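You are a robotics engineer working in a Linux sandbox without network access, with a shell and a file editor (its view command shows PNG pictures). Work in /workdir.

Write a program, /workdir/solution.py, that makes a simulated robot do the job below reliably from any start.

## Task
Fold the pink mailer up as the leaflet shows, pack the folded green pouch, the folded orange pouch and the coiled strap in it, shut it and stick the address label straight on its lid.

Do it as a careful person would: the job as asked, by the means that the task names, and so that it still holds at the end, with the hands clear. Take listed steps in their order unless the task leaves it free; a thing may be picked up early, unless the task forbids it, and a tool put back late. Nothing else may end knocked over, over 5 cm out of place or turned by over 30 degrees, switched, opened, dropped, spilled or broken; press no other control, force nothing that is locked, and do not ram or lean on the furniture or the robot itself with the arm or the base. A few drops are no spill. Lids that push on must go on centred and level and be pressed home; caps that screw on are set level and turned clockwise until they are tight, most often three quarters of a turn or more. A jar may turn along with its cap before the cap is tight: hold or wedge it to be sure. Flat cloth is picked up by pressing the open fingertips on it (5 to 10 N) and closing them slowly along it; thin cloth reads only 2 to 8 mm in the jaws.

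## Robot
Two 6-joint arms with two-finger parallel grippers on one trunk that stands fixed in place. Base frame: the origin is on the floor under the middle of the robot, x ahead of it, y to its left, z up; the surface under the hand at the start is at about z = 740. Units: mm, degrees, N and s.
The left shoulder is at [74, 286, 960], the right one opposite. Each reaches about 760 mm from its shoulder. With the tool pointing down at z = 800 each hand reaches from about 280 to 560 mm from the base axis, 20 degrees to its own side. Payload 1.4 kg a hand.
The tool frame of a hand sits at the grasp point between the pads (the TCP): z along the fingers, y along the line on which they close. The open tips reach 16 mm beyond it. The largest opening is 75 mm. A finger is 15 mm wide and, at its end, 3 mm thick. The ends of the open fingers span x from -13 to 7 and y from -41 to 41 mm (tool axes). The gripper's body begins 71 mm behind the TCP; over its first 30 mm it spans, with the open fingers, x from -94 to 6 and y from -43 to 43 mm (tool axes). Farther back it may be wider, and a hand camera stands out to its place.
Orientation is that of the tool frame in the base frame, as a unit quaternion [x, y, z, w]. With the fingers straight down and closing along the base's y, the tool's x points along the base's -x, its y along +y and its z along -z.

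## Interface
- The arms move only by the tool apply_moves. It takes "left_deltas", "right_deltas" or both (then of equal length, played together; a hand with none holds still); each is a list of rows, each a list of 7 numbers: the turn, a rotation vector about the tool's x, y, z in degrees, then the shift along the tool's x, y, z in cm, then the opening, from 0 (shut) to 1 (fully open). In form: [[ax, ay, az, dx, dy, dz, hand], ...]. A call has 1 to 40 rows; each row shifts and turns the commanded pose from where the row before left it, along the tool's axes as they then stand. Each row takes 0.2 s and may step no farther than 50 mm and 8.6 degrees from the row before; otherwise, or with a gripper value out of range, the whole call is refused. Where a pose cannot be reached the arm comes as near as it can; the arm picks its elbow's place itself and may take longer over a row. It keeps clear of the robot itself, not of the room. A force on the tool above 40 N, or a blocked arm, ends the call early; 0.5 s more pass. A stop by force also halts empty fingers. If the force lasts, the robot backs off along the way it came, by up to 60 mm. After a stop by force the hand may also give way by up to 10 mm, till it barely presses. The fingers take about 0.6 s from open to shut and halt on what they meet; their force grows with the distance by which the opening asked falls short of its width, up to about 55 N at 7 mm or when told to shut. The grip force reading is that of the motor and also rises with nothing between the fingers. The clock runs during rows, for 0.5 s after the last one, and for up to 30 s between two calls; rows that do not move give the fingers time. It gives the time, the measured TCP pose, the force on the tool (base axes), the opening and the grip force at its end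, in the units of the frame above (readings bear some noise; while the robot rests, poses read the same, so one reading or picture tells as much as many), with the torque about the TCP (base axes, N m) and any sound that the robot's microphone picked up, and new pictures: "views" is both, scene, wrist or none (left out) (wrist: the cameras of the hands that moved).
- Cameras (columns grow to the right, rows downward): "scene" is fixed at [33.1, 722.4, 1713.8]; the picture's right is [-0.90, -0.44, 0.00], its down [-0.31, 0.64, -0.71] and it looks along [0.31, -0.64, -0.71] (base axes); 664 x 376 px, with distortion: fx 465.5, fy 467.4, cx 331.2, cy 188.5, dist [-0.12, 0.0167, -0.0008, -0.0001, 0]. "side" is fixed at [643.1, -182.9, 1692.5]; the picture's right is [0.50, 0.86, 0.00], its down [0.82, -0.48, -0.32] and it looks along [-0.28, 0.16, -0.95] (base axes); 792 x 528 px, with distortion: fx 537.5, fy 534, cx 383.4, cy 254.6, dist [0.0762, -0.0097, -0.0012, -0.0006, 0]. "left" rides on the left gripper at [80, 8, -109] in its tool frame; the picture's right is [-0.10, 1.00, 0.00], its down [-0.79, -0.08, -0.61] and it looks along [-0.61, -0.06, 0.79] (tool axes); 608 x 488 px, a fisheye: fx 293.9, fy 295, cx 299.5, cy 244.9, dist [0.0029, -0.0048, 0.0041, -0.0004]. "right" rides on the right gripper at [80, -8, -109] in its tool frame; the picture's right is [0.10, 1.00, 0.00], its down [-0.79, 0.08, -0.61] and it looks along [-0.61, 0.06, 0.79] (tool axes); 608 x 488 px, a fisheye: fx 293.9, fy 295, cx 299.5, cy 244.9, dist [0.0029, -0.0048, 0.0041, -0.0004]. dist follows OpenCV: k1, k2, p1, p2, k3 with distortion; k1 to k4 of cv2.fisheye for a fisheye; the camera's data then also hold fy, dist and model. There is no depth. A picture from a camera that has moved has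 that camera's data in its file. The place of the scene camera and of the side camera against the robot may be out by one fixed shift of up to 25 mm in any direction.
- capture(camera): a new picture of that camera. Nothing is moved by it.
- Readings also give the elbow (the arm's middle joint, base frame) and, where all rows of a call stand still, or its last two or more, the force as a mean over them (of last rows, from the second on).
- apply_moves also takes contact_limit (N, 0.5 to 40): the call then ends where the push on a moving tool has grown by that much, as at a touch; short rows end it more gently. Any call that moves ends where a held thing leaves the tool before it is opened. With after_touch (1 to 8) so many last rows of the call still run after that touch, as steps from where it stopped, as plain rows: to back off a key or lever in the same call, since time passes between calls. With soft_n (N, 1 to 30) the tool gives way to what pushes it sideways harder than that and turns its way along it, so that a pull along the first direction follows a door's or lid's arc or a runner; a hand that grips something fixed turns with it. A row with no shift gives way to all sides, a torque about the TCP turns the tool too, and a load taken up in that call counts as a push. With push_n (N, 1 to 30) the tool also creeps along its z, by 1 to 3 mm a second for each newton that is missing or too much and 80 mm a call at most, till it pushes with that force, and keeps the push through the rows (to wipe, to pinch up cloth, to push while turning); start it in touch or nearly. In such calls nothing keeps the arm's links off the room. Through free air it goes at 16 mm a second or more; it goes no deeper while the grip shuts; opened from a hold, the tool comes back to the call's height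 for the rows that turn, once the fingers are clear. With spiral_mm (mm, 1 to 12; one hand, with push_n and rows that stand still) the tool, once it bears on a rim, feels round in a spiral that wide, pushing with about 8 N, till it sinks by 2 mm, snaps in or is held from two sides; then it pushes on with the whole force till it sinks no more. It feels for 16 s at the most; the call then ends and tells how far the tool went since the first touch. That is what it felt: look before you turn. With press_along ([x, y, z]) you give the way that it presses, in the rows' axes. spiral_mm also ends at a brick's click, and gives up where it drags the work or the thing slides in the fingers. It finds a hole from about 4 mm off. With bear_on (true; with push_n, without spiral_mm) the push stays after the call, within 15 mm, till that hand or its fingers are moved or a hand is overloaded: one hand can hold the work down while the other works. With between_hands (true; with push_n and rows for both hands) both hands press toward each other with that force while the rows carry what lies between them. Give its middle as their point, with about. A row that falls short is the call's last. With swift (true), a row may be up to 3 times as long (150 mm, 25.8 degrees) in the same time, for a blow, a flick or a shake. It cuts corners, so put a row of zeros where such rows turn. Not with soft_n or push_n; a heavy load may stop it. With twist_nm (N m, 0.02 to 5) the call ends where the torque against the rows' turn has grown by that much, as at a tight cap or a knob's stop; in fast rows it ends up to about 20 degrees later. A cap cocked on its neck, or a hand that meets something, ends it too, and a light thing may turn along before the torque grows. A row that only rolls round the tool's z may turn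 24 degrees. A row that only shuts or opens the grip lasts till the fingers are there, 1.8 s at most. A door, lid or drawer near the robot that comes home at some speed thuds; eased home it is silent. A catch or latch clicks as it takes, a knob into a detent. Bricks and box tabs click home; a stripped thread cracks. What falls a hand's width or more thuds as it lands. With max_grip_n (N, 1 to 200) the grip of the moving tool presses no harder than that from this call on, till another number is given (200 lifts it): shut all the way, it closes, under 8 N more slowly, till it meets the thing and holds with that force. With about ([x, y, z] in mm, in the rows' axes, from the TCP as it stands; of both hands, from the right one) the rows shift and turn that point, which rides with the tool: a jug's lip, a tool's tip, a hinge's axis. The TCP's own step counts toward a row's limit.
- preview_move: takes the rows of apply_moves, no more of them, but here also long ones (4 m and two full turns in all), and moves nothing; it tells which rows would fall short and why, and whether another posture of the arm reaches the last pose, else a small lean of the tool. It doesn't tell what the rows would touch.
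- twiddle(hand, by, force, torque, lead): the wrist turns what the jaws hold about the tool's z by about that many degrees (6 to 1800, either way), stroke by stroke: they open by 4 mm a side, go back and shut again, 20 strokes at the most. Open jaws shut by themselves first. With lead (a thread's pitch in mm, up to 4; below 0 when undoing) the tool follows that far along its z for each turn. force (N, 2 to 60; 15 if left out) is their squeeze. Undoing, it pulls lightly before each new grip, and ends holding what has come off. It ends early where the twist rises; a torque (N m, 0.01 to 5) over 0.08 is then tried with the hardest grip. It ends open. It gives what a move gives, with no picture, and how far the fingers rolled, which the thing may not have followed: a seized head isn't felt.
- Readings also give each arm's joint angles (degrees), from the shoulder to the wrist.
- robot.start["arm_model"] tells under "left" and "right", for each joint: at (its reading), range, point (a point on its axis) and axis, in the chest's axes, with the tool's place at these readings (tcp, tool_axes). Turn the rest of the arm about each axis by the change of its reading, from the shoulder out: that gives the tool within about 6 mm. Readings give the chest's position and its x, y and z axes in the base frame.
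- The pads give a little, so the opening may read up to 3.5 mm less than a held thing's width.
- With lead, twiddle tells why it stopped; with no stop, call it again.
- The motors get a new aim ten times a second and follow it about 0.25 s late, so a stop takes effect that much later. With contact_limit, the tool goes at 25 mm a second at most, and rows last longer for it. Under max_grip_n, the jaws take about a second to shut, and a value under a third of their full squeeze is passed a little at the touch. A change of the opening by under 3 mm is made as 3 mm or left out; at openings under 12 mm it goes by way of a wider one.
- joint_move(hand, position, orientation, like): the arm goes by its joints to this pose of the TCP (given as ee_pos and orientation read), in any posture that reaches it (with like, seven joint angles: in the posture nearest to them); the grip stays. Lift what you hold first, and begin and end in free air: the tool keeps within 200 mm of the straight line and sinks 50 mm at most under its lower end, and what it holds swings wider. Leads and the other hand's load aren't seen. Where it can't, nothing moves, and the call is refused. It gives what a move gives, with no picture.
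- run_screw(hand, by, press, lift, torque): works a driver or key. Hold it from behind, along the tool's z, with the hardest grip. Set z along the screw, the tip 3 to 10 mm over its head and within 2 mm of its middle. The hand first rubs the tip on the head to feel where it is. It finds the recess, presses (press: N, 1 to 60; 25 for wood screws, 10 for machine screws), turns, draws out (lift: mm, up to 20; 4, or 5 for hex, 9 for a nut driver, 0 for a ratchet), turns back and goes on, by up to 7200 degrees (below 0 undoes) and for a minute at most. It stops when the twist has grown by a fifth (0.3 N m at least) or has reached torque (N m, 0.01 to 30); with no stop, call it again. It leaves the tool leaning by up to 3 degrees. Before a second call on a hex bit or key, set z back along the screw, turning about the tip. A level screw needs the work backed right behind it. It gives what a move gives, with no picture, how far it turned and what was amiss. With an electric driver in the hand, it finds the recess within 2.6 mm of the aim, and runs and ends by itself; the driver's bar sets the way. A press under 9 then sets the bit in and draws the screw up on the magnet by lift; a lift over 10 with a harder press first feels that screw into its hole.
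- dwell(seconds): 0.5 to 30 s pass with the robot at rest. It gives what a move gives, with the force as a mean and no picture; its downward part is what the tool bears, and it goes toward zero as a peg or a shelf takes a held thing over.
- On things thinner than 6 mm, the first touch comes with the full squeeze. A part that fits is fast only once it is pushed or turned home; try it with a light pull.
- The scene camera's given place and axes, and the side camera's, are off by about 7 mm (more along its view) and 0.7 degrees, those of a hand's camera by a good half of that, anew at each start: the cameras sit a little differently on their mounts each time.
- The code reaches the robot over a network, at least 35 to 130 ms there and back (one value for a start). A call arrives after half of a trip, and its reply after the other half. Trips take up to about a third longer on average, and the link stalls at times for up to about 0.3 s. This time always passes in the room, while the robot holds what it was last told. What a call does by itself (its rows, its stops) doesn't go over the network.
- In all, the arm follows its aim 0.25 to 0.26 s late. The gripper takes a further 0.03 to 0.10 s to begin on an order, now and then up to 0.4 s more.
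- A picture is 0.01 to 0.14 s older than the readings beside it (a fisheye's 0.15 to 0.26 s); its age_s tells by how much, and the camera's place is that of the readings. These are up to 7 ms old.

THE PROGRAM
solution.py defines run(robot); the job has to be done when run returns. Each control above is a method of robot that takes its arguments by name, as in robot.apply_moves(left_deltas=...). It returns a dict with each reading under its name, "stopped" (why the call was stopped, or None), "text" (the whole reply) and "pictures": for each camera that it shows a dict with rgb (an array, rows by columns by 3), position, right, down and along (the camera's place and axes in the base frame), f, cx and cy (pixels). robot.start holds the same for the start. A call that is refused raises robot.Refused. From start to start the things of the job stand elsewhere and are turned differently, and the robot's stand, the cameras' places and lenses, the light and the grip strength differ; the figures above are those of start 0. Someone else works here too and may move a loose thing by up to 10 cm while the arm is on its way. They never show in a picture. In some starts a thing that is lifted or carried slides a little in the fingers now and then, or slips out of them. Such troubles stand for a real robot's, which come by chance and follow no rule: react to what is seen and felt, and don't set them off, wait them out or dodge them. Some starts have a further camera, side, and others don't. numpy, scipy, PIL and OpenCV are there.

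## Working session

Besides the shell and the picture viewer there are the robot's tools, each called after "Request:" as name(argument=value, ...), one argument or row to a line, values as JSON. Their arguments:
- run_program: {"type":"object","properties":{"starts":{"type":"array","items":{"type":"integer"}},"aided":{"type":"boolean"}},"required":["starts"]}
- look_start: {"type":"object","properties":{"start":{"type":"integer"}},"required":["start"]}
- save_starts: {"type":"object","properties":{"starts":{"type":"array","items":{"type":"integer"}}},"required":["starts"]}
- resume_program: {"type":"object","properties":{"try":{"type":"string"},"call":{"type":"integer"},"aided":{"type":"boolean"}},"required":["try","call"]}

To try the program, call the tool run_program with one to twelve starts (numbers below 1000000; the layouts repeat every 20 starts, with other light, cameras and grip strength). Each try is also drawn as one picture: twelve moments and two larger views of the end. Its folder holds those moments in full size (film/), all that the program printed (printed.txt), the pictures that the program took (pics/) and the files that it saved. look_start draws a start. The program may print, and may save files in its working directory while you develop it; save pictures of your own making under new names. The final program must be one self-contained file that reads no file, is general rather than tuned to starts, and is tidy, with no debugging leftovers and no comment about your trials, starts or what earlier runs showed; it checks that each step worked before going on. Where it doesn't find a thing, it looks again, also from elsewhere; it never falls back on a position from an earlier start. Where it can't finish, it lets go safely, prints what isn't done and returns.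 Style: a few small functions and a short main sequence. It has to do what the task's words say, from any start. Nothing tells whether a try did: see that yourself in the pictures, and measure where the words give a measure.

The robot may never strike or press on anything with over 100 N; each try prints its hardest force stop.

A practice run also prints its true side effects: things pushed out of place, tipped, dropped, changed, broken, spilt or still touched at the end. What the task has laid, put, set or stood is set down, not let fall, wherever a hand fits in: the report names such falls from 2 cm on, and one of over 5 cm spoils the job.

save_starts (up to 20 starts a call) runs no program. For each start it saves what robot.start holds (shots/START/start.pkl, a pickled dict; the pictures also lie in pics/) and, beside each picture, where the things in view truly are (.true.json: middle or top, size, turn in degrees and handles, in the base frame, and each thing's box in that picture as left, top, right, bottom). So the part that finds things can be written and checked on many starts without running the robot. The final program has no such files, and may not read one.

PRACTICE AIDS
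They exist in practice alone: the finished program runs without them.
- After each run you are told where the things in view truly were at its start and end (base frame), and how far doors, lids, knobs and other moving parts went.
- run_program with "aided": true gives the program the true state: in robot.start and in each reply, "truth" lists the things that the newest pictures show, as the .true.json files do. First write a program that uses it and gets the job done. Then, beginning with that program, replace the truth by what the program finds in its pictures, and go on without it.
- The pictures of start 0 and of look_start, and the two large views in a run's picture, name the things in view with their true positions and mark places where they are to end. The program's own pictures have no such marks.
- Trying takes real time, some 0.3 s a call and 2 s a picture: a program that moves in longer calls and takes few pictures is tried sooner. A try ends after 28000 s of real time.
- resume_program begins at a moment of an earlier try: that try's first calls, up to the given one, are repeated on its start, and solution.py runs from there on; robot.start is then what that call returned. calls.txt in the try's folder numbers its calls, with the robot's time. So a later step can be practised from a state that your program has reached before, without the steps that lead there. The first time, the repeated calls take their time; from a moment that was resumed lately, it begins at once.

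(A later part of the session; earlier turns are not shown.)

```bash
cd /workdir; cat src/a_base.py
```

```text
"""Fold the pink mailer, pack the pouches and the strap in it, shut it and label it.

Lengths are mm, angles degrees, forces N. The mailer's frame has its origin under the middle
of the base, u along the front wall to the right, v toward the lid and z up. Way points are
written for the right hand (side 1) and mirrored for the left one (side -1).
"""
import itertools
import re
from collections import namedtuple

import cv2
import numpy as np

TABLE = 740.0
CARD = 2.7
RIGHT, LEFT = 1, -1
FRONT, BACK = -1, 1
X, Y, Z = np.eye(3)
OUT, NEAR = X, -Y
TIP = np.array([0.0, 0.0, 16.0])

Way = namedtuple("Way", "pose gap load")
NO_LOAD = np.zeros(6)


class Trouble(Exception):
    """A step did not go as it should."""


# ---------------------------------------------------------------- geometry

def unit(v):
    return np.asarray(v, float) / np.linalg.norm(v)


def polar(angle):
    return np.array([np.cos(np.radians(angle)), np.sin(np.radians(angle))])


def rot(axis, angle):
    return cv2.Rodrigues(axis * np.radians(angle))[0]


def rotvec(R):
    sine = np.array([R[2, 1] - R[1, 2], R[0, 2] - R[2, 0], R[1, 0] - R[0, 1]]) / 2
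    if np.linalg.norm(sine) < 1e-3 and np.trace(R) > 0:
        return np.degrees(sine)
    return np.degrees(cv2.Rodrigues(np.ascontiguousarray(R))[0].ravel())


def pose(R=np.eye(3), p=(0, 0, 0)):
    T = np.eye(4)
    T[:3, :3], T[:3, 3] = R, p
    return T


def inv(T):
    return pose(T[:3, :3].T, -T[:3, :3].T @ T[:3, 3])


def place(T, points):
    return np.asarray(points, float) @ T[:3, :3].T + T[:3, 3]


def hinge(point, axis, angle):
    R = rot(axis, angle)
    return pose(R, point - R @ point)


def nudge(x):
    """The pose made of a shift x[:3] and a rotation vector x[3:6]."""
    return pose(rot(x[3:6], 1), x[:3])


def blend(A, B, t):
    R = A[:3, :3] @ rot(rotvec(A[:3, :3].T @ B[:3, :3]), t)
    return pose(R, A[:3, 3] * (1 - t) + B[:3, 3] * t)


def apart(A, B):
    """Distance and angle between two poses."""
    return np.linalg.norm(A[:3, 3] - B[:3, 3]), np.linalg.norm(rotvec(A[:3, :3].T @ B[:3, :3]))


def flat(x, y, yaw, z=TABLE):
    return pose(rot(Z, yaw), (x, y, z))


def yaw_of(T):
    return np.degrees(np.arctan2(T[1, 0], T[0, 0]))


def aim(along, camera):
    """Tool axes with the fingers along one direction and the camera's side toward another."""
    z = unit(along)
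    x = unit(camera - z * np.dot(camera, z))
    return np.column_stack([x, np.cross(z, x), z])


def lean(inward, forward=0):
    """Finger direction that leans toward -u and toward +v by these angles."""
    return unit([-np.tan(np.radians(inward)), np.tan(np.radians(forward)), -1])


def slant(angle, bearing):
    """Finger direction that leans by an angle, toward -u at bearing 0 and toward +v at 90."""
    c, s = polar(angle)
    return np.array([-s * polar(bearing)[0], s * polar(bearing)[1], -c])


def rectangle(u0, u1, v0, v1):
    return [(u0, v0), (u1, v0), (u1, v1), (u0, v1)]


def rim(corners, step, z=0.0):
    """Points all round a polygon."""
    corners = np.array(corners, float)
    points = np.vstack([np.linspace(a, b, int(np.linalg.norm(b - a) / step) + 1, endpoint=False)
                        for a, b in zip(corners, np.roll(corners, -1, 0))])
    return np.column_stack([points, np.full(len(points), z)])


def regress(errors, x, prior, sigma, tolerance):
    """One Gauss-Newton step that discounts errors beyond the tolerance."""
    now = errors(x)
    J = np.column_stack([(errors(x + step) - now) / 0.01 for step in np.eye(len(x)) * 0.01])
    change = np.zeros(len(x))
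    for widen in (4, 2, 1, 1, 1):
        weighted = J.T / (1 + ((now + J @ change) / (tolerance * widen)) ** 2) ** 2
        change = -np.linalg.solve(weighted @ J + np.diag(sigma ** -2.0), weighted @ now + (x - prior) / sigma ** 2)
    return x + change, now + J @ change


# ---------------------------------------------------------------- the mailer

def mirrored(half):
    return half + [(-u, v) for u, v in half[::-1]]


def mailer_panels():
    """Each panel of the flat blank: its parent, a point on its crease, the crease's axis, its corners."""
    ear = [(92.4, 59.5), (140, 59.5), (144, 63.5), (144, 99.5), (120, 113), (92.4, 115)]
    wing = [(85, 121), (97.5, 123.5), (109, 131), (120, 142.5), (135.7, 165), (135.7, 202), (85, 220)]
    panels = {
        "base": (None, (0, 0), X, rectangle(-95.7, 95.7, -56.6, 56.6)),
        "front": ("base", (0, -56.6), -X, mirrored([(3, -107), (7, -109.5), (10, -116.6), (93.5, -116.6), (93.5, -56.6)])),
        "back": ("base", (0, 56.6), X, rectangle(-93.5, 93.5, 56.6, 117.3)),
        "lid": ("back", (0, 117.3), X, rectangle(-85, 85, 117.3, 227.1)),
        "tuck": ("lid", (0, 227.1), X, mirrored([(80, 227.1), (80, 260), (78, 269), (74, 275.5), (68, 279.5), (60, 281)])),
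    }
    for s in (RIGHT, LEFT):
        for name, parent, crease, corners in (
                ("outer", "base", 95.7, rectangle(95.7, 156.8, -57.6, 57.6)),
                ("top", ("outer", s), 156.8, rectangle(156.8, 163.6, -53, 53)),
                ("inner", ("top", s), 163.6, [(163.6, -53), (222, -50.3), (222, 50.3), (163.6, 53)]),
                ("front ear", "front", 92.4, [(u, -v) for u, v in ear]),
                ("back ear", "back", 92.4, ear),
                ("wing", "lid", 85, wing)):
            panels[name, s] = (parent, (s * crease, 0), -s * Y, [(s * u, v) for u, v in corners])
    return panels


PANELS = mailer_panels()
RIMS = {name: rim(panel[3], 8, CARD / 2) for name, panel in PANELS.items()}
CREASES = list(PANELS)[1:]
FLAT = dict.fromkeys(CREASES, 0.0)
WALL = {FRONT: "front", BACK: "back"}
WALL_FOOT = np.array([56.6, CARD / 2])
LID_HINGE = np.array([56.6, 62.1])
LID_LENGTH = 109.8


def panel_frames(angles):
    frames = {"base": np.eye(4)}
    for name in CREASES:
        parent, (u, v), axis, _ = PANELS[name]
        frames[name] = frames[parent]
        if angles[name]:
            frames[name] = frames[parent] @ hinge(np.array([u, v, CARD / 2]), axis, angles[name])
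    return frames


def panel_rims(angles):
    frames = panel_frames(angles)
    return [place(frames[name], RIMS[name]) for name in PANELS]


# ---------------------------------------------------------------- the arms

JOINTS = [0, 1, 3, 4, 5, 6]
LEAST_ELBOW = 28.0
GIVE = 57.3 / np.array([72, 72, 68, 10.3, 10.5, 10])
LINK_MASS = np.array([1.3, 1.0, 0.4, 0.35, 0.7])
# An arm's errors: joint offsets, tool pose, base pose, sag of five joints under their own weight.
ERROR_MEAN = np.r_[np.zeros(18), 0.05, 0, 0.6, 0.5, 0]
ERROR_SIGMA = np.array([2.0] * 6 + [3] * 3 + [0.5] * 3 + [3] * 3 + [1] * 3 + [0.1, 0.1, 0.5, 0.5, 0.5])


def read_pose(reading, name):
    q = unit(reading[name + "_orientation"])
    K = np.cross(np.eye(3), q[:3])
    return pose(np.eye(3) + 2 * q[3] * K + 2 * K @ K, reading[name + "_ee_pos"])


def camera_pose(picture):
    u, _, v = np.linalg.svd(np.column_stack([picture["right"], picture["down"], picture["along"]]))
    return pose(u @ v, picture["position"])


def block(*choices):
    return list(itertools.product(*choices))


def hand_parts(gap):
    """Convex parts of a hand in its tool frame; the camera comes last."""
    parts = []
    for s in (1, -1):
        ends = [block((-7, 7), (s * gap / 2, s * (gap / 2 + 3)), (16,)),
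                block((-33, 7), (s * gap / 2, s * (gap / 2 + 7)), (-9,)),
                block((-94, 7), (s * gap / 2, s * (gap / 2 + 28)), (-50, -70))]
        parts += [ends[0] + ends[1], ends[1] + ends[2]]
    return parts + [block((-94, 7), (-50, 50), (-62, -105)), block((-80, -8), (-40, 40), (-105, -200)),
                    block((0, 105), (-25, 25), (-100, -135))]


class Arm:
    """One arm's kinematics, its errors as far as they are known, and what it was last told."""

    def __init__(self, start, side):
        self.side, self.name = side, "right" if side == RIGHT else "left"
        model = start["arm_model"][self.name]
        chest = pose(np.array(start["chest axes"]).T, start["chest position"])
        self.zero, self.limits = np.array(model["at"])[JOINTS], np.array(model["range"])[JOINTS]
        self.limits[2, 0] = LEAST_ELBOW
        self.points = place(chest, np.array(model["point"])[JOINTS])
        self.axes = np.array([unit(chest[:3, :3] @ model["axis"][j]) for j in JOINTS])
        self.tool = self.command = read_pose(start, self.name)
        self.mount = self.camera = inv(self.tool) @ camera_pose(start["pictures"][self.name])
        self.errors = ERROR_MEAN
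        self.joints = self.zero
        self.gap = min(75.0, start[self.name + "_finger_gap"])
        self.goal = Way(self.true_pose(), self.gap, NO_LOAD)

    def forward(self, q):
        """The tool's pose, and a point on each joint's axis with its direction."""
        T, points, axes = np.eye(4), [], []
        for point, axis, angle in zip(self.points, self.axes, q - self.zero):
            points.append(place(T, point))
            axes.append(T[:3, :3] @ axis)
            T = T @ hinge(point, axis, angle)
        return T @ self.tool, np.array(points), np.array(axes)

    def inverse(self, T, q=None):
        """Joint angles for a pose, and how far they stay from their limits (below 0: out of reach)."""
        if q is None:
            wrist = place(T, (-44, 0, -166)) - self.points[0]
            q = np.array([self.side * np.degrees(np.arctan2(wrist[1], wrist[0])), 30, 90, 50, 90, 0])
            q[5] = self.side * rotvec(self.forward(q)[0][:3, :3].T @ T[:3, :3])[2]
        weight = np.array([1, 1, 1, 3, 3, 3.0])
        for _ in range(25):
            now, points, axes = self.forward(q)
            error = np.r_[T[:3, 3] - now[:3, 3], rotvec(T[:3, :3] @ now[:3, :3].T)] * weight
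            if np.abs(error).max() < 0.05:
                break
            J = np.vstack([np.radians(np.cross(axes, now[:3, 3] - points)).T, axes.T]) * weight[:, None]
            step = np.linalg.solve(J.T @ J + 0.05 * np.eye(6), J.T @ error)
            if q[2] < LEAST_ELBOW - 7 and step[2] < 0:
                J[:, 2] = 0
                step = np.linalg.solve(J.T @ J + 0.05 * np.eye(6), J.T @ error)
            q = q + step * min(1, 20 / np.abs(step).max())
            q[2] = max(q[2], LEAST_ELBOW - 8)
        margin = np.minimum(q - self.limits[:, 0], self.limits[:, 1] - q).min()
        return q, margin if np.abs(error).max() < 1 else -99

    def weight_torques(self, q):
        T, points, axes = self.forward(q)
        centres = np.vstack([(points[1:4] + points[2:5]) / 2, points[5], place(T, (-40, 0, -100))])
        levers = np.array([LINK_MASS[j:] @ (centres[j:] - points[j + 1]) for j in range(5)]) / 1000
        return np.r_[0, (axes[1:] * np.cross(levers, -9.81 * Z)).sum(1)]

    @staticmethod
    def base_error(errors):
        centre = pose(p=(350, 0, TABLE))
        return centre @ nudge(errors[12:18]) @ inv(centre)

    def true_pose(self, q=None, errors=None, torques=None):
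        """Where the tool really is when the joints read q."""
        q = self.joints if q is None else q
        errors = self.errors if errors is None else errors
        torques = self.weight_torques(q) if torques is None else torques
        bent = q + errors[:6] + np.r_[0, errors[18:]] * torques
        return self.base_error(errors) @ self.forward(bent)[0] @ nudge(errors[6:12])

    def joints_for(self, way, q):
        """The joint angles to ask for, so that the soft arm is at the way point and bears its load."""
        bent = self.inverse(inv(self.base_error(self.errors)) @ way.pose @ inv(nudge(self.errors[6:12])), q)[0]
        q = bent - self.errors[:6]
        q = q - np.r_[0, self.errors[18:]] * self.weight_torques(q)
        if way.load.any():
            _, points, axes = self.forward(bent)
            levers = np.cross(axes, way.pose[:3, 3] - points)
            give = GIVE * (levers @ way.load[:3] / 1000 + axes @ way.load[3:])
            shift, turn = np.linalg.norm(np.radians(give) @ levers), np.linalg.norm(give @ axes)
            q = q + give / max(1, np.abs(give).max() / 12.8, shift / 120, turn / 26)
        return q

    def nearest(self, q):
        """The pose of these joint angles; beyond their limits, the most like it with the fingertips in place."""
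        want, (low, high) = self.forward(q)[0], (self.limits + (1.5, -1.5)).T
        free, q = (low < q) & (q < high), np.clip(q, low, high)
        for _ in range(0 if free.all() else 5):
            now, points, axes = self.forward(q)
            error = np.r_[place(want, TIP) - place(now, TIP), 0.3 * rotvec(want[:3, :3] @ now[:3, :3].T)]
            J = np.vstack([np.radians(np.cross(axes, place(now, TIP) - points)).T, 0.3 * axes.T]) * free
            q = np.clip(q + np.linalg.solve(J.T @ J + 0.02 * np.eye(6), J.T @ error), low, high)
        return self.forward(q)[0]

    def reaches(self, way, margin=8):
        """Whether the hand can take this way point, clear of the trunk."""
        x, _, z = place(way.pose, np.vstack(hand_parts(way.gap))).T
        return (x > np.where(z < 855, 168, 125)).all() and self.inverse(way.pose)[1] > margin

    def solids(self, gap):
        """Convex parts of the hand, the wrist and the forearm, where they are now."""
        T = self.true_pose()
        _, points, _ = self.forward(self.joints)
        cube = np.array(block((-1, 1), (-1, 1), (-1, 1)))
        links = [np.vstack([a + 42 * cube, b + 42 * cube])
                 for a, b in ((points[2], points[3]), (points[3], place(T, (-44, 0, -175))))]
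        return links + [place(T, part) for part in hand_parts(gap)]
```

```bash
cd /workdir; cat src/c_job.py
```

```text
# ---------------------------------------------------------------- moving and looking

def wrench(T, force, point=TIP):
    """A force at a point of the hand, as force and torque about the tool."""
    return np.r_[force, np.cross(T[:3, :3] @ point / 1000, force)]


def unloaded(way):
    return way._replace(load=NO_LOAD)


def raised(way, height):
    return way._replace(pose=pose(p=height * Z) @ way.pose, load=NO_LOAD)


def withdrawn(way, distance):
    return way._replace(pose=way.pose @ pose(p=-distance * Z), load=NO_LOAD)


class Job:
    """The robot, and all that is known about the things on the table."""

    def __init__(self, robot):
        self.robot, self.reading = robot, robot.start
        self.arms = {s: Arm(robot.start, s) for s in (RIGHT, LEFT)}
        self.box, self.angles, self.fixed = None, dict(FLAT), set()
        self.sightings, self.views, self.things = [], [], {}
        self.done, self.clicks = set(), 0
        self.table = self.stations = None

    def call(self, control, **arguments):
        try:
            reply = getattr(self.robot, control)(**arguments)
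        except self.robot.Refused as refusal:
            raise Trouble(f"{control} was refused: {refusal}")
        self.reading = {**self.reading, **reply}
        self.clicks += sum(line.count("click") for line in reply["text"].split("\n") if line.startswith("heard"))
        for arm in self.arms.values():
            rough = np.array(self.reading[arm.name + "_joint angles"])[JOINTS]
            arm.joints = arm.inverse(read_pose(self.reading, arm.name), rough)[0]
        return reply

    def gap(self, s):
        return self.reading[self.arms[s].name + "_finger_gap"]

    def tip(self, s):
        """Where the fingertips are in the mailer's frame, mirrored for the left hand."""
        return place(inv(self.box) @ self.arms[s].true_pose(), TIP) * (s, 1, 1)

    def lag(self, s):
        """How far the fingertips are from where they should be."""
        return np.linalg.norm(place(self.arms[s].true_pose(), TIP) - place(self.arms[s].goal.pose, TIP))

    def way(self, s, point, along, camera=NEAR, gap=0, force=(0, 0, 0), pad=None, depth=0, share=1, frame=None):
        """A way point with the fingertips at a point; with pad, the one fingertip on that side."""
        frame, mirror = self.box if frame is None else frame, np.array([s, 1.0, 1.0])
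        R, tip = aim(mirror * along, mirror * camera), TIP - depth * Z
        if pad is not None:
            tip = tip + Y * gap / 2 * np.sign(R[:, 1] @ (mirror * pad))
        T = frame @ pose(R, mirror * point - R @ tip)
        return Way(T, gap, wrench(T, frame[:3, :3] @ (mirror * force), tip * (1, share, 1)))

    def move(self, routes, speed=150, spin=38, **options):
        """Take one or both hands through their way points."""
        aims, joints = [], {s: self.arms[s].joints for s in routes}
        for ways in zip(*routes.values()):
            legs = {s: (self.arms[s].goal, way) for s, way in zip(routes, ways)}
            count = int(np.ceil(max(max(*np.divide(apart(a.pose, b.pose), (speed / 5, spin / 5)),
                                        np.linalg.norm(b.load[:3] - a.load[:3]) / 3, 0.5) for a, b in legs.values()) - 1e-6))
            for t in np.arange(1, count + 1) / count:
                aims.append({})
                for s, (a, b) in legs.items():
                    arm = self.arms[s]
                    arm.goal = Way(blend(a.pose, b.pose, t), a.gap + (b.gap - a.gap) * t, a.load + (b.load - a.load) * t)
                    joints[s] = arm.joints_for(arm.goal, joints[s])
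                    aims[-1][s] = arm.nearest(joints[s]), arm.goal.gap
        self.play(aims, options)

    def bridge(self, aims):
        """Put aims in between wherever one row cannot get from one to the next."""
        last, rows = {s: arm.command for s, arm in self.arms.items()}, []
        for aimed in aims:
            count = int(max(np.divide(apart(last[s], T), (48, 8.4)).max() for s, (T, _) in aimed.items())) + 1
            rows += [{s: (blend(last[s], T, k / count), gap) for s, (T, gap) in aimed.items()} for k in range(1, count + 1)]
            last.update({s: T for s, (T, _) in aimed.items()})
        return rows

    def play(self, aims, options):
        """Send the aims as rows; go on after a harmless stop or a row that fell short."""
        hitches = 0
        while aims:
            aims, rows = self.bridge(aims), {}
            for aimed in aims[:40]:
                for s, (T, gap) in aimed.items():
                    arm = self.arms[s]
                    step, arm.command, arm.gap = inv(arm.command) @ T, T, gap
                    row = [*rotvec(step[:3, :3]), *step[:3, 3] / 10, np.clip(gap / 75, 0, 1)]
                    rows.setdefault(arm.name + "_deltas", []).append([float(x) for x in row])
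            reply = self.call("apply_moves", **rows, **options)
            fault = re.search(r"(?:stopped in|out of reach[^\n]*?) row (\d+)", reply["text"])
            if not fault and not reply["stopped"]:
                aims = aims[40:]
                continue
            wanted = {s: (arm.command, arm.gap) for s, arm in self.arms.items()}
            for s, arm in self.arms.items():
                if reply["stopped"]:
                    arm.command = read_pose(self.reading, arm.name)
                elif s in aims[0] and not self.take_bearings(arm):
                    arm.command = aims[int(fault.group(1)) - 1][s][0]
            hitches += 1
            if not fault or hitches > 6 or reply["stopped"] and "left the tool" not in reply["stopped"]:
                raise Trouble(reply["stopped"] or "a pose is out of reach")
            row = int(fault.group(1)) - 1 if reply["stopped"] else int(fault.group(1)) + hitches - 1
            aims = [{**wanted, **aimed} if reply["stopped"] else aimed for aimed in aims[row:] or aims[-1:] * (hitches < 2)]

    def take_bearings(self, arm):
        """Make the measured pose the commanded one, if the robot allows it."""
        measured = read_pose(self.reading, arm.name)
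        try:
            self.call("joint_move", hand=arm.name, position=list(self.reading[arm.name + "_ee_pos"]),
                      orientation=list(self.reading[arm.name + "_orientation"]),
                      like=list(self.reading[arm.name + "_joint angles"]))
        except Trouble:
            return False
        arm.command = measured
        return True

    def go(self, s, *ways, **options):
        self.move({s: ways}, **options)

    def travel(self, s, way, **options):
        """Go to a way point in free air, turning the way that the joints can follow."""
        arm = self.arms[s]
        start, end = arm.inverse(arm.goal.pose, arm.joints)[0], arm.inverse(way.pose)[0]
        between = [pose(arm.forward(start + (end - start) * t)[0][:3, :3], blend(arm.goal.pose, way.pose, t)[:3, 3])
                   for t in ((1 / 3, 2 / 3) if apart(arm.goal.pose, way.pose)[1] > 60 else ())]
        self.go(s, *[Way(T, way.gap, NO_LOAD) for T in between], way, speed=220, spin=41, **options)

    def push(self, s, ways, speed=50, share=1.0, spin=35):
        """Move one hand while the other, which holds the mailer down, takes up the sideways push."""
        holder = self.arms[-s].goal

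        def counter(way):
            side = -share * way.load[:2]
            side = side * min(1, 6 / (np.linalg.norm(side) + 1e-6))
            return holder._replace(load=wrench(holder.pose, np.r_[side, holder.load[2]]))

        self.move({s: ways, -s: [counter(way) for way in ways]}, speed, spin)

    def catch_up(self, *sides):
        """Push sideways a little harder till the fingertips have made up what friction held them back."""
        for _ in range(4):
            lags = {s: (place(self.arms[s].goal.pose, TIP) - place(self.arms[s].true_pose(), TIP)) * (1, 1, 0) for s in sides}
            if max(np.linalg.norm(lag) for lag in lags.values()) < 7:
                return
            goals = {s: self.arms[s].goal for s in sides}
            self.move({s: [goal._replace(load=goal.load + wrench(goal.pose, 1.5 * lags[s] / max(np.linalg.norm(lags[s]), 10)))] * 2
                       for s, goal in goals.items()})

    def wait(self, seconds, s=RIGHT):
        self.go(s, *[self.arms[s].goal] * int(seconds * 5))

    def view(self, s):
        """A picture from a hand's camera, once the arm has come to rest."""
        arm, other = self.arms[s], self.arms[-s]
        for _ in range(8):
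            before = arm.true_pose()
            self.wait(0.2, s)
            if np.divide(apart(before, arm.true_pose()), (1.2, 0.25)).max() < 1:
                break
        picture = self.call("capture", camera=arm.name)["pictures"][arm.name]
        return View(picture, arm.true_pose() @ arm.camera, arm.solids(self.gap(s))[2:-2] + other.solids(self.gap(-s)))

    def fixed_views(self):
        solids = [part for s, arm in self.arms.items() for part in arm.solids(self.gap(s))]
        pictures = [self.call("capture", camera=name)["pictures"][name]
                    for name in ("scene", "side") if name in self.robot.start["pictures"]]
        return [View(picture, camera_pose(picture), solids) for picture in pictures]

    def rest_way(self, s):
        """Beside the mailer, out of the other hand's way, with the camera on it."""
        x, y = self.box[:2, 3]
        v, z, leaning, gap = (-25, 190, 40, 75) if "tray" in self.done else (max(min(0, 310 - x), -70), 140, 35, 0)
        along = slant(leaning, np.degrees(np.arctan2(20 - v, 170)))
        return self.way(s, (175, v, z), along, -along * (1, 1, 0), gap, frame=flat(x, y, -90))

    def rest(self, s):
        way = self.rest_way(s)
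        distance, angle = apart(self.arms[s].goal.pose, way.pose)
        if distance > 25 or angle > 10:
            self.travel(s, way, max_grip_n=200)

    def look(self, s, unsure=None):
        """From the hand's place of rest, measure where the mailer is and how far its creases are folded."""
        unsure = unsure or {}
        wider = {n: (a - 30, a + 30) for n, a in self.angles.items() if a and n not in self.fixed}
        for side, steps, swing in ((s, ((8, 2), (3, 1)), unsure), (s, ((28, 4), (12, 1), (5, 1)), {**wider, **unsure}),
                                   (-s, ((28, 4), (12, 1), (5, 1)), {**wider, **unsure})):
            if side != s and self.arms[side].goal.load.any():
                break
            self.rest(side)
            view = self.view(side)
            box, angles = search_mailer(view, self.box, self.angles, swing, steps)
            loose = [n for n in CREASES if (angles[n] or n in swing) and n not in self.fixed]
            _, box, angles, count, share = fit_outline(view, box, angles, loose, (1.0, 0.25), 20.0, (10, 6, 4, 3))
            if count > 50 and share > 0.6:
                self.box, self.angles = box, angles
                return
        raise Trouble("the mailer is not seen clearly")

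    def let_go(self):
        """Unload both hands, free what they pinch and draw them back from the work."""
        for s, arm in self.arms.items():
            arm.goal = Way(arm.true_pose(), arm.gap, NO_LOAD)
        for s, arm in sorted(self.arms.items(), key=lambda item: -item[1].goal.pose[2, 3]):
            self.take_bearings(arm)
            if self.box is None or apart(arm.goal.pose, self.rest_way(s).pose)[0] < 30:
                continue
            loose = arm.goal._replace(gap=min(75, self.gap(s) + 12) if self.gap(s) > 1.5 else 0)
            self.go(s, loose, loose, loose, withdrawn(loose, 50), speed=60, max_grip_n=200)
            u, v, z = self.tip(s)
            self.go(s, raised(arm.goal, max(0, 125 - z)), speed=80)
            if v > 35 and u < 190:
                self.go(s, arm.goal._replace(pose=pose(p=s * (190 - u) * self.box[:3, 0]) @ arm.goal.pose), speed=80)
            self.rest(s)


def until(job, what, done, step, *arguments, tries=3):
    """Do a step till it has worked; after trouble, let go and look anew."""
    for _ in range(tries):
        if done():
            return
        try:
            step(job, *arguments)
        except Trouble as trouble:
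            print(f"{what}: {trouble}")
            job.let_go()
            job.look(RIGHT, {n: (a - 60, a + 60) for n, a in job.angles.items() if a and n not in job.fixed})
    if not done():
        raise Trouble(f"could not {what}")


# ---------------------------------------------------------------- getting to know the table

def park(job, s):
    job.travel(s, job.way(s, (400, 0, 210), -Z, gap=75, frame=flat(310, 0, -90)))


def viewpoints(job, s, count):
    """Varied way points from which the camera sees the flat blank behind the open fingers."""
    arm, random, ways = job.arms[s], np.random.default_rng(len(job.sightings)), []
    sight = unit(TIP - arm.mount[:3, 3])
    for roll in np.linspace(95, -25, count):
        for attempt in range(200):
            target = place(job.box, (random.uniform(-70, 70), random.uniform(0, 150), 0))
            bearing = np.degrees(np.arctan2(*(target - arm.points[0])[1::-1]))
            R = (rot(Z, bearing) @ rot(Y, random.uniform(-45, 8)) @ rot(X, random.uniform(-30, 30))
                 @ rot(Z, s * (roll + random.uniform(-1, 1) * attempt / 2)) @ np.diag([-1.0, 1, -1]))
            ray = R @ sight
            tip = target - ray * random.uniform(95, 170) / max(-ray[2], 0.01)
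            way = Way(pose(R, tip - R @ TIP), 75, NO_LOAD)
            hand = place(way.pose, np.vstack(hand_parts(75)))
            if ray[2] < -0.5 and hand[:, 0].max() < 560 and (s * hand[:, 1]).max() < 270 and arm.reaches(way):
                ways.append(way)
                break
    return ways


def solve_errors(job, sightings):
    """Both arms' errors and the blank's places that explain the sightings best; also how far each is off."""
    arms, size = list(job.arms.values()), len(ERROR_MEAN)
    places = {key: box for _, _, _, key, box in sightings}
    torques = [job.arms[s].weight_torques(q) for s, q, *_ in sightings]

    def errors(x):
        own = dict(zip(job.arms, x[:2 * size].reshape(2, -1)))
        boxes = {key: box @ flat(*d, 0) for (key, box), d in zip(places.items(), x[2 * size:].reshape(-1, 3))}
        misses = [inv(boxes[key] @ eye @ inv(job.arms[s].camera)) @ job.arms[s].true_pose(q, own[s], torque)
                  for (s, q, eye, key, _), torque in zip(sightings, torques)]
        return np.concatenate([np.r_[miss[:3, 3], 4 * rotvec(miss[:3, :3])] for miss in misses])

    prior = np.r_[ERROR_MEAN, ERROR_MEAN, np.zeros(3 * len(places))]
    sigma = np.r_[ERROR_SIGMA, ERROR_SIGMA, np.full(3 * len(places), 50.0)]
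    x = prior
    for tolerance in (50, 10, 4):
        x, left = regress(errors, x, prior, sigma, tolerance)
    for arm, own in zip(arms, x[:2 * size].reshape(2, -1)):
        arm.errors = own
        arm.goal = arm.goal._replace(pose=arm.true_pose())
    job.box = list(places.values())[-1] @ flat(*x[-3:], 0)
    return np.abs(left).reshape(-1, 6).max(1)


def calibrate(job):
    """Learn the arms' errors from pictures of the flat blank, which has to lie still meanwhile."""
    for _ in range(3):
        sightings, views, key = [], [], job.reading["time_s"]
        for s, count in ((RIGHT, 5), (LEFT, 5), (RIGHT, 1)):
            park(job, -s)
            for way in viewpoints(job, s, count):
                job.travel(s, way)
                view = job.view(s)
                box, _ = search_mailer(view, job.box, FLAT, {}, ((30, 4), (14, 1), (6, 1)))
                eye, box, _, agree, share = fit_outline(view, box, FLAT, [], (15.0, 4.0), 0.01, (28, 20, 12, 8, 5, 4))
                if agree > 60 and share > 0.75:
                    job.box = box
                    sightings.append((s, job.arms[s].joints, inv(box) @ eye, key, box))
                    views.append(view)
        if min(sum(s == side for s, *_ in sightings) for side in job.arms) < 3:
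            continue
        job.views = job.views[-20:] + list(zip(views, sightings))
        for s, arm in job.arms.items():
            arm.camera = find_mount(arm, [view for view, sighting in job.views if sighting[0] == s])
        if solve_errors(job, job.sightings + sightings)[-len(sightings):].max() < 6:
            job.sightings += sightings
            for view, (s, q, *_) in job.views:
                view.camera = job.arms[s].true_pose(q) @ job.arms[s].camera
            return
    raise Trouble("could not measure the blank")


def overview(job, s, offsets, x=400):
    """Pictures of the table from high up on the hand's own side."""
    views = []
    for u in offsets:
        job.travel(s, job.way(s, (u, 0, 230), lean(np.interp(u, (20, 220), (16, 0)), 12), (0.85, -0.5, 0), gap=75, frame=flat(x, 0, -90)), max_grip_n=200)
        views.append(job.view(s))
    return views


def locate(job, name, views=()):
    """Find a thing anywhere on the table: in these views, else in new ones from elsewhere."""
    s = LEFT if name == "label" else RIGHT
    for more in (lambda: views, lambda: overview(job, s, (240, 420), 440), job.fixed_views, lambda: overview(job, s, (560, 330), 340)):
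        seen = more()
        score, where = find_exactly(name, seen, flat(450, -300 * s, 0), 400) if seen else (0, None)
        if score > 0.4:
            job.things[name] = where
            return
    raise Trouble(f"could not find the {name}")


def survey(job):
    """Find the blank, calibrate on it, then find the other things and the free part of the table."""
    views = [View(picture, camera_pose(picture)) for picture in job.robot.start["pictures"].values()]
    for s in sorted(job.arms, key=lambda s: s * job.arms[s].goal.pose[1, 3]):
        park(job, s)
    score, job.box = find("mailer", views + job.fixed_views(), flat(380, 0, 0), 320, 8)
    if score < 0.25:
        score, job.box = find("mailer", overview(job, RIGHT, (100, 300)), flat(380, 0, 0), 320, 8)
    if score < 0.25:
        raise Trouble("could not find the mailer")
    calibrate(job)
    seen = {}
    for s, offsets in ((RIGHT, (20, 220, 420, 600)), (LEFT, (200, 400))):
        seen[s] = overview(job, s, offsets)
        park(job, s)
    for name in (*ITEMS, "label"):
        locate(job, name, seen[LEFT if name == "label" else RIGHT])
    job.table = Table(seen[RIGHT] + seen[LEFT] + [view for view, _ in job.views], job.box, job.things)
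```

```bash
cd /workdir; cat src/f_close.py
```

```text
# ---------------------------------------------------------------- the lid

def lid_frame(lid):
    return hinge(np.r_[0, LID_HINGE], X, lid)


def lid_point(lid, radius, off=0):
    """(v, z) of a point on the lid, this far from its hinge and off its outer face."""
    return LID_HINGE + radius * polar(lid + 90) + off * polar(lid)


def tuck_point(lid, tuck, radius, off):
    return lid_point(lid, LID_LENGTH) + radius * polar(lid + tuck + 90) + off * polar(lid + tuck)


def fold_wing(job, s):
    def at(angle, off=5, force=0, radius=38):
        c, n = polar(angle)
        radial, onward = np.array([c, -n, 0]), np.array([-n, -c, 0])
        point = place(lid_frame(job.angles["lid"] + c * force * 4), np.r_[85, LID_HINGE] + 54 * Z + radius * radial - off * onward)
        along = slant(np.interp(angle, (0, 150), (52, 56)), np.interp(angle, (-20, 0, 70, 160), (0, 8, 45, 85)))
        return job.way(s, point, along, force=force * onward)
    grab(job, -s)
    job.travel(s, at(90, 90, radius=60))
    job.go(s, at(0, 26, radius=95), at(0, 24))
    job.push(s, [at(a, 5, min(2.8, a / 8)) for a in range(0, 161, 10)], 70)
    job.wait(2.5, s)
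    job.push(s, [at(a) for a in (135, 110, 85, 65)] + [at(60, 30, radius=80)], 90, 1.2)
    job.angles["wing", s] = 93
    ungrab(job, -s)
    job.rest(-s)
    job.look(s, {("wing", s): (0, 110), "lid": (-25, 25)})


def drag(job, box):
    """Slide the tray by its front wall."""
    grab(job, LEFT)
    way = unloaded(job.arms[LEFT].goal)
    job.go(LEFT, way, way._replace(pose=box @ inv(job.box) @ way.pose), speed=50, spin=15)
    job.box = box
    ungrab(job, LEFT)
    job.rest(LEFT)
    job.look(RIGHT)


def crease_tuck(job):
    """Pinch the tuck and turn it about its crease."""
    def at(tuck, lid, gap=0, moment=0, back=0):
        frame = lid_frame(job.angles["lid"] + lid) @ hinge(np.array([0, 56.6, 171.9]), X, tuck)
        way = job.way(RIGHT, place(frame, (58, 56.6, 203.9 + back)), frame[:3, :3] @ lean(20), OUT, gap, (0, moment / 0.11, 0))
        lever = (place(job.box @ frame, (58, 56.6, 171.9)) - place(way.pose, TIP)) / 1000
        return way._replace(load=way.load + np.r_[0, 0, 0, job.box[:3, 0] * moment + np.cross(lever, way.load[:3])])
    grab(job, LEFT)
    job.travel(RIGHT, job.way(RIGHT, (150, -20, 250), lean(20, 35), OUT, 60))
    job.go(RIGHT, at(45, -15, 60, back=75), at(25, -3, 60, back=45), at(20, 0, 60))
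    job.go(RIGHT, *[at(20, 0)] * 5, max_grip_n=15)
    if job.gap(RIGHT) > 0.8:
        job.push(RIGHT, [at(tuck, lid, moment=0.19) for tuck, lid in ((40, -3), (65, -8), (88, -16), (108, -26))], 100, 1, 30)
        job.wait(2)
        job.push(RIGHT, [at(85, -10, moment=0.08), at(65, -3), at(65, -3, 40), at(65, -3, 40, back=45)], 100, 1, 30)
    else:
        job.go(RIGHT, at(20, 0, 60), at(25, -3, 60, back=45), at(45, -15, 60, back=75))
    job.go(RIGHT, job.way(RIGHT, (140, -50, 230), lean(25, 35), OUT), max_grip_n=200)
    ungrab(job, LEFT)
    job.rest(LEFT)
    job.look(RIGHT, {"tuck": (0, 110), "lid": (-25, 25)})


def nose(job, lid, tuck, force, forward, off=2.5, radius=12, u=10, inward=18, gap=30, tilt=0):
    """The fingertip nearer the robot on the tuck's outer face."""
    R = rot(X, forward)
    return job.way(RIGHT, (u, *tuck_point(lid, tuck, radius, off)), R @ lean(inward), R @ OUT, gap,
                   -force * np.r_[0, polar(tilt)[::-1]], -Y)


def felt_tuck(job, radius):
    """The tuck's angle, from how near to the lid's hinge the fingertip on it has come."""
    angles = np.arange(60, 175)
    reach = [np.linalg.norm(tuck_point(0, a, radius, 3.5) - LID_HINGE) for a in angles]
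    return angles[np.argmin(np.abs(reach - np.linalg.norm(job.tip(RIGHT)[1:] - LID_HINGE)))]


def bend_tuck(job):
    """Press the tuck far over, harder and harder, so that it springs back to square with the lid."""
    def at(lid, tuck, force, off=3.5, radius=40):
        lid += lean_back
        return nose(job, lid, tuck, force, np.interp(lid + tuck, (60, 150), (25, 62)), off, radius, 35, 22, 0, max(90 - lid - tuck, -22))
    start, lean_back = job.angles["tuck"], job.angles["lid"] + 4
    grab(job, LEFT)
    job.travel(RIGHT, job.way(RIGHT, (140, -40, 235), lean(25, 35), OUT))
    job.go(RIGHT, at(-4, start, 0, 30, 50), at(-4, start, 0, 12))
    job.push(RIGHT, [at(np.interp(a, (58, 80, 100, 150), (-4, 5, 3, -10)), a, min(4.6, (a - start) * 0.09))
                     for a in np.linspace(start, 150, 11)])
    for force in np.arange(5.5, 12):
        job.push(RIGHT, [at(-10, 152, force)] * 4)
        if felt_tuck(job, 40) > 146:
            break
    if felt_tuck(job, 40) > 128:
        job.done.add("tuck")
    job.wait(1.5)
    job.push(RIGHT, [at(-6, 130, 1), at(-4, 105, 0), at(-4, 85, 0), at(-4, 80, 0, 20)], 70)
    job.go(RIGHT, job.way(RIGHT, (140, -40, 215), lean(25, 35), OUT))
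    ungrab(job, LEFT)
    job.rest(LEFT)
    job.look(RIGHT, {"tuck": (30, 120), "lid": (-25, 25)})


def shut_lid(job):
    """Lower the lid with one finger on it and one on the tuck, steer the tuck inside, and press the lid home."""
    def wedge(lid, tuck, on_lid, on_tuck, force, off=2.5):
        a, b = lid_point(lid, LID_LENGTH - on_lid, off), tuck_point(lid, tuck, on_tuck, off)
        R = rot(X, np.degrees(np.arctan2(*(a - b)[::-1])))
        return job.way(RIGHT, (10, *(a + b) / 2), R @ lean(18), R @ OUT, np.linalg.norm(a - b), (0, 0, -force))

    def top(lid, force, forward=-5, off=2.5):
        return job.way(RIGHT, (10, *lid_point(lid, LID_LENGTH - 30, off)), rot(X, forward) @ lean(18), OUT, 50, (0, 0, -force), Y)

    lid, tuck = job.angles["lid"], job.angles["tuck"]
    if lid < 25:
        job.travel(RIGHT, job.way(RIGHT, (130, -10, 215), lean(20, 22), OUT, 30))
        job.go(RIGHT, nose(job, lid, tuck, 0, 22, 18))
        job.go(RIGHT, nose(job, lid, tuck, 0, 22), nose(job, lid + 3, tuck + 4, 5, 21, tilt=14),
               nose(job, max(10, lid + 8), tuck + 10, 5, 17, tilt=10), nose(job, max(20, lid + 10), tuck + 8, 4.3, 11, tilt=3), speed=30)
        job.go(RIGHT, nose(job, max(30, lid + 12), tuck + 5, 3.2, 5), wedge(42, tuck + 3, 20, 20, 2.4), wedge(50, tuck + 3, 20, 20, 2), speed=40)
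    else:
        way = wedge(min(lid, 55), tuck, 34, 34, 0, 6)
        job.travel(RIGHT, withdrawn(way, 60))
        job.go(RIGHT, way, speed=60)
    job.go(RIGHT, wedge(50, tuck, 34, 34, 1, 4), wedge(50, tuck, 36, 36, 1.5), speed=30)
    job.go(RIGHT, wedge(52, 105, 36, 36, 1.8), wedge(54, 118, 36, 36, 1.8), speed=30)
    job.go(RIGHT, wedge(62, 118, 35, 33, 2.2), wedge(69, 114, 35, 29, 2.2), speed=30)
    job.go(RIGHT, wedge(72, 112, 35, 28, 3.2), wedge(77, 106, 33, 21, 3.4), speed=20)
    job.go(RIGHT, top(77, 3.2, 20), top(78, 3.2, 0), speed=20)
    job.go(RIGHT, top(84, 3.5), top(90, 4), speed=20)
    job.go(RIGHT, top(90, 14), speed=30)
    job.wait(1.5)
    job.go(RIGHT, top(90, 0), top(90, 0, off=75))
    job.angles.update(lid=90, tuck=90)
    job.look(RIGHT, {"lid": (0, 92), "tuck": (30, 120)})


def close_mailer(job):
    """Fold the wings and the tuck in, and shut the lid."""
    for s in (LEFT, RIGHT):
        until(job, "fold a wing", lambda: job.angles["wing", s] > 78, fold_wing, s)
    until(job, "move the tray up", lambda: job.box[0, 3] > 402, drag, flat(422, job.box[1, 3], -90))
    until(job, "crease the tuck", lambda: job.angles["tuck"] > 35, crease_tuck)
    until(job, "fold the tuck", lambda: "tuck" in job.done and job.angles["tuck"] > 64, bend_tuck)
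    until(job, "shut the lid", lambda: job.angles["lid"] > 85, shut_lid, tries=4)
    job.angles.update({"lid": 90, "tuck": 90, ("wing", RIGHT): 90, ("wing", LEFT): 90})
    job.fixed.update(CREASES)


# ---------------------------------------------------------------- the label

LABEL_PLACE = flat(19, 0, 0, 0)
LID_TOP = 63.0
Pinch = namedtuple("Pinch", "camera pitch turn")


def label_way(job, frame, pinch, v, z, gap=0):
    """The left hand at the near end of a label, one finger over it and one under."""
    R = rot(X, -pinch.pitch) @ rot(Z, pinch.turn)
    return job.way(LEFT, (0, v, z), R @ Y, R @ (pinch.camera * X), gap, frame=frame)


def press_way(job, u, v, z, force=0, box=None):
    return job.way(RIGHT, (u, v, z), lean(35, -5), OUT, force=(0, 0, -force), frame=box)


def plan_label(job):
    """A pinch that reaches the label on its feeder, and a pose of the mailer in which it reaches the lid."""
    left, right = job.arms[LEFT], job.arms[RIGHT]
    pinches = [Pinch(*p) for p in block((1, -1), (32, 37, 42), (0, 10, -10, 20, -20))]
    pinches = [p for p in pinches if all(left.reaches(label_way(job, job.things["label"], p, v, z), 4) for v, z in ((-29, 75), (-50, 100)))]
    moves = block((0, 20, 40, 60, 80), (0, -8, -16, -24, -32, -40, 8, 16))

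    def cost(option):
        pinch, (ahead, turn) = option
        return (pinch.pitch - 32) / 4 + abs(pinch.turn) / 4 + ahead / 30 + abs(turn) / 8 + (ahead > 0 or turn != 0)

    for pinch, (ahead, turn) in sorted(itertools.product(pinches, moves), key=cost):
        box = job.box @ flat(0, ahead + abs(turn) * 1.2, turn, 0)
        if (job.table.intrusion([(-110, 130, -60, 80)], box) == 0 and right.reaches(press_way(job, 25, 35, LID_TOP, box=box), 6)
                and all(left.reaches(label_way(job, box @ LABEL_PLACE, pinch, v, z), 7) for v, z in ((-15, 115), (-27, 68), (-50, 72)))):
            return pinch, box
    raise Trouble("the label cannot be brought to the lid")


def push_mailer(job):
    """Push the shut mailer by its front wall with both hands, to where the label can be laid on it."""
    box = plan_label(job)[1]

    def both(*steps):
        return {s: [job.way(s, (78, v, z), lean(24, 18), OUT, frame=frame) for v, z, frame in steps] for s in job.arms}

    job.move(both((-78, 105, job.box), (-76, 28, job.box)))
    job.move(both(*[(-60, 28, blend(job.box, box, t)) for t in np.linspace(0, 1, 4)], (-57, 28, box)), 50, 15)
    job.box = box
    job.move(both((-76, 30, box), (-78, 105, box)))
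    job.rest(LEFT)
    job.look(RIGHT)


def see_label(job):
    """Measure the label on its feeder from close above."""
    for _ in range(3):
        label = job.things["label"]
        toward = (job.arms[LEFT].points[0] - label[:3, 3]) * (1, 1, 0)
        ways = (job.way(LEFT, (back, 0, 165), lean(leaning), OUT, 75, frame=flat(*label[:2, 3], np.degrees(np.arctan2(toward[1], toward[0])) + 180 + turn))
                for turn in (0, -35, -70) for leaning, back in ((10, 10), (25, 55), (40, 100)))
        way = next((way for way in ways if job.arms[LEFT].reaches(way, 6)), None)
        if way:
            job.travel(LEFT, way, max_grip_n=200)
            score, job.things["label"] = find_exactly("label", [job.view(LEFT)], label, 130)
            if score > 0.4 and apart(label, job.things["label"])[0] < 40:
                return
        if not way or score < 0.4:
            locate(job, "label")
    raise Trouble("the label is not seen clearly")


def take_label(job, pinch):
    """Pinch the end that hangs over the feeder and peel the label off."""
    def at(v, z, gap=0):
        return label_way(job, job.things["label"], pinch, v, z, gap)
    job.travel(LEFT, at(-45, 140, 24))
    job.go(LEFT, at(-52, 82, 24))
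    job.go(LEFT, at(-45, 76, 24), at(-29, 75, 24), speed=40)
    job.go(LEFT, *[at(-29, 75)] * 5, max_grip_n=30)
    job.go(LEFT, at(-31, 90), at(-35, 115), speed=20)
    job.go(LEFT, at(-35, 150), speed=40)


def above_label(job, u):
    return job.way(RIGHT, (u, 60, 160), lean(0, 20), gap=75)


def label_in_hand(job, pinch):
    """How the label hangs in the fingers over the lid, seen by the other hand, against how it should."""
    job.go(RIGHT, above_label(job, 19))
    frame = job.box @ LABEL_PLACE @ pose(rot(X, -pinch.pitch - 4), (0, -15, 125)) @ flat(0, 29, 0, -LOOKS["label"].height)
    score, seen = find("label", [job.view(RIGHT)], frame, 24, 1, np.arange(-30, 31, 1), 1)
    job.go(RIGHT, above_label(job, 170))
    if score < 0.3:
        raise Trouble("the label is not in the fingers")
    return inv(frame) @ seen


def stick_label(job):
    """Lay the label on the lid far end first, hold it there while the fingers let go, and press it on."""
    see_label(job)
    pinch, _ = plan_label(job)
    take_label(job, pinch)
    frame = job.box @ LABEL_PLACE

    def at(v, z, gap=0):
        return label_way(job, frame, pinch, v, z, gap)

    job.travel(RIGHT, above_label(job, 170))
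    job.travel(LEFT, at(-15, 150))
    job.go(LEFT, at(-15, 125))
    slip = label_in_hand(job, pinch)
    frame = frame @ inv(flat(slip[0, 3], np.clip(slip[1, 3], -6, 6), yaw_of(slip), 0))
    job.travel(RIGHT, press_way(job, 130, 40, 110))
    job.go(LEFT, at(-15, 108), speed=60)
    job.go(LEFT, at(-15, 101 + (pinch.pitch - 32)), at(-21, 88), at(-26, 76), at(-27, 68), speed=20)
    job.done.add("label laid")
    job.go(RIGHT, press_way(job, 25, 25, 90), press_way(job, 25, 25, 70))
    job.go(RIGHT, press_way(job, 25, 25, 61), press_way(job, 25, 25, 61, 8), speed=30)
    job.go(LEFT, at(-26, 70, 8), at(-25, 72, 12), at(-25, 72, 12), at(-52, 72, 12), speed=20)
    job.go(LEFT, at(-45, 125, 12))
    job.rest(LEFT)
    for u, v in ((0, 30), (38, 30), (19, 0), (0, -30), (38, -30)):
        job.go(RIGHT, raised(job.arms[RIGHT].goal, 0), raised(job.arms[RIGHT].goal, 12), press_way(job, u, v, 72),
               press_way(job, u, v, 62), press_way(job, u, v, 61, 7), speed=45)
    release(job, RIGHT, 70)
    job.look(RIGHT)


def label_is_on(job):
    """Whether the label is seen lying straight on the lid."""
    if "label laid" not in job.done:
        return False
    job.travel(RIGHT, job.way(RIGHT, (50, 0, 140), lean(15), OUT, 75))
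    plane = job.box @ LABEL_PLACE @ pose(p=(0, 0, LID_TOP - LOOKS["label"].height))
    score, seen = find("label", [job.view(RIGHT)], plane, 30, 1.5, np.arange(-30, 31, 1.5), 1)
    job.rest(RIGHT)
    if score < 0.3 or abs(yaw_of(inv(plane) @ seen)) > 10:
        raise Trouble("the label does not lie straight on the lid")
    return True


def label_mailer(job):
    """Stick the address label on the lid."""
    until(job, "bring the mailer within reach", lambda: apart(plan_label(job)[1], job.box)[0] < 1, push_mailer)
    until(job, "stick the label on", lambda: label_is_on(job), stick_label)


def pack(job):
    """Pack the green pouch, the orange pouch and the strap."""
    for name in ITEMS:
        until(job, f"pack the {name}", lambda: name in job.done, pack_item, name, tries=4)


STAGES = (survey, make_room, fold_walls, fold_sides, pack, close_mailer, label_mailer)


def run(robot):
    cv2.setNumThreads(1)
    job, left = Job(robot), list(STAGES)
    try:
        while left:
            left[0](job)
            left.pop(0)
        print("The mailer is folded, packed, shut and labelled.")
    except Trouble as trouble:
        print(f"Stopped: {trouble}. Not done: {', '.join(stage.__name__.replace('_', ' ') for stage in left)}.")
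        try:
            job.let_go()
        except Trouble as further:
            print(f"The hands could not be drawn back fully: {further}.")
```

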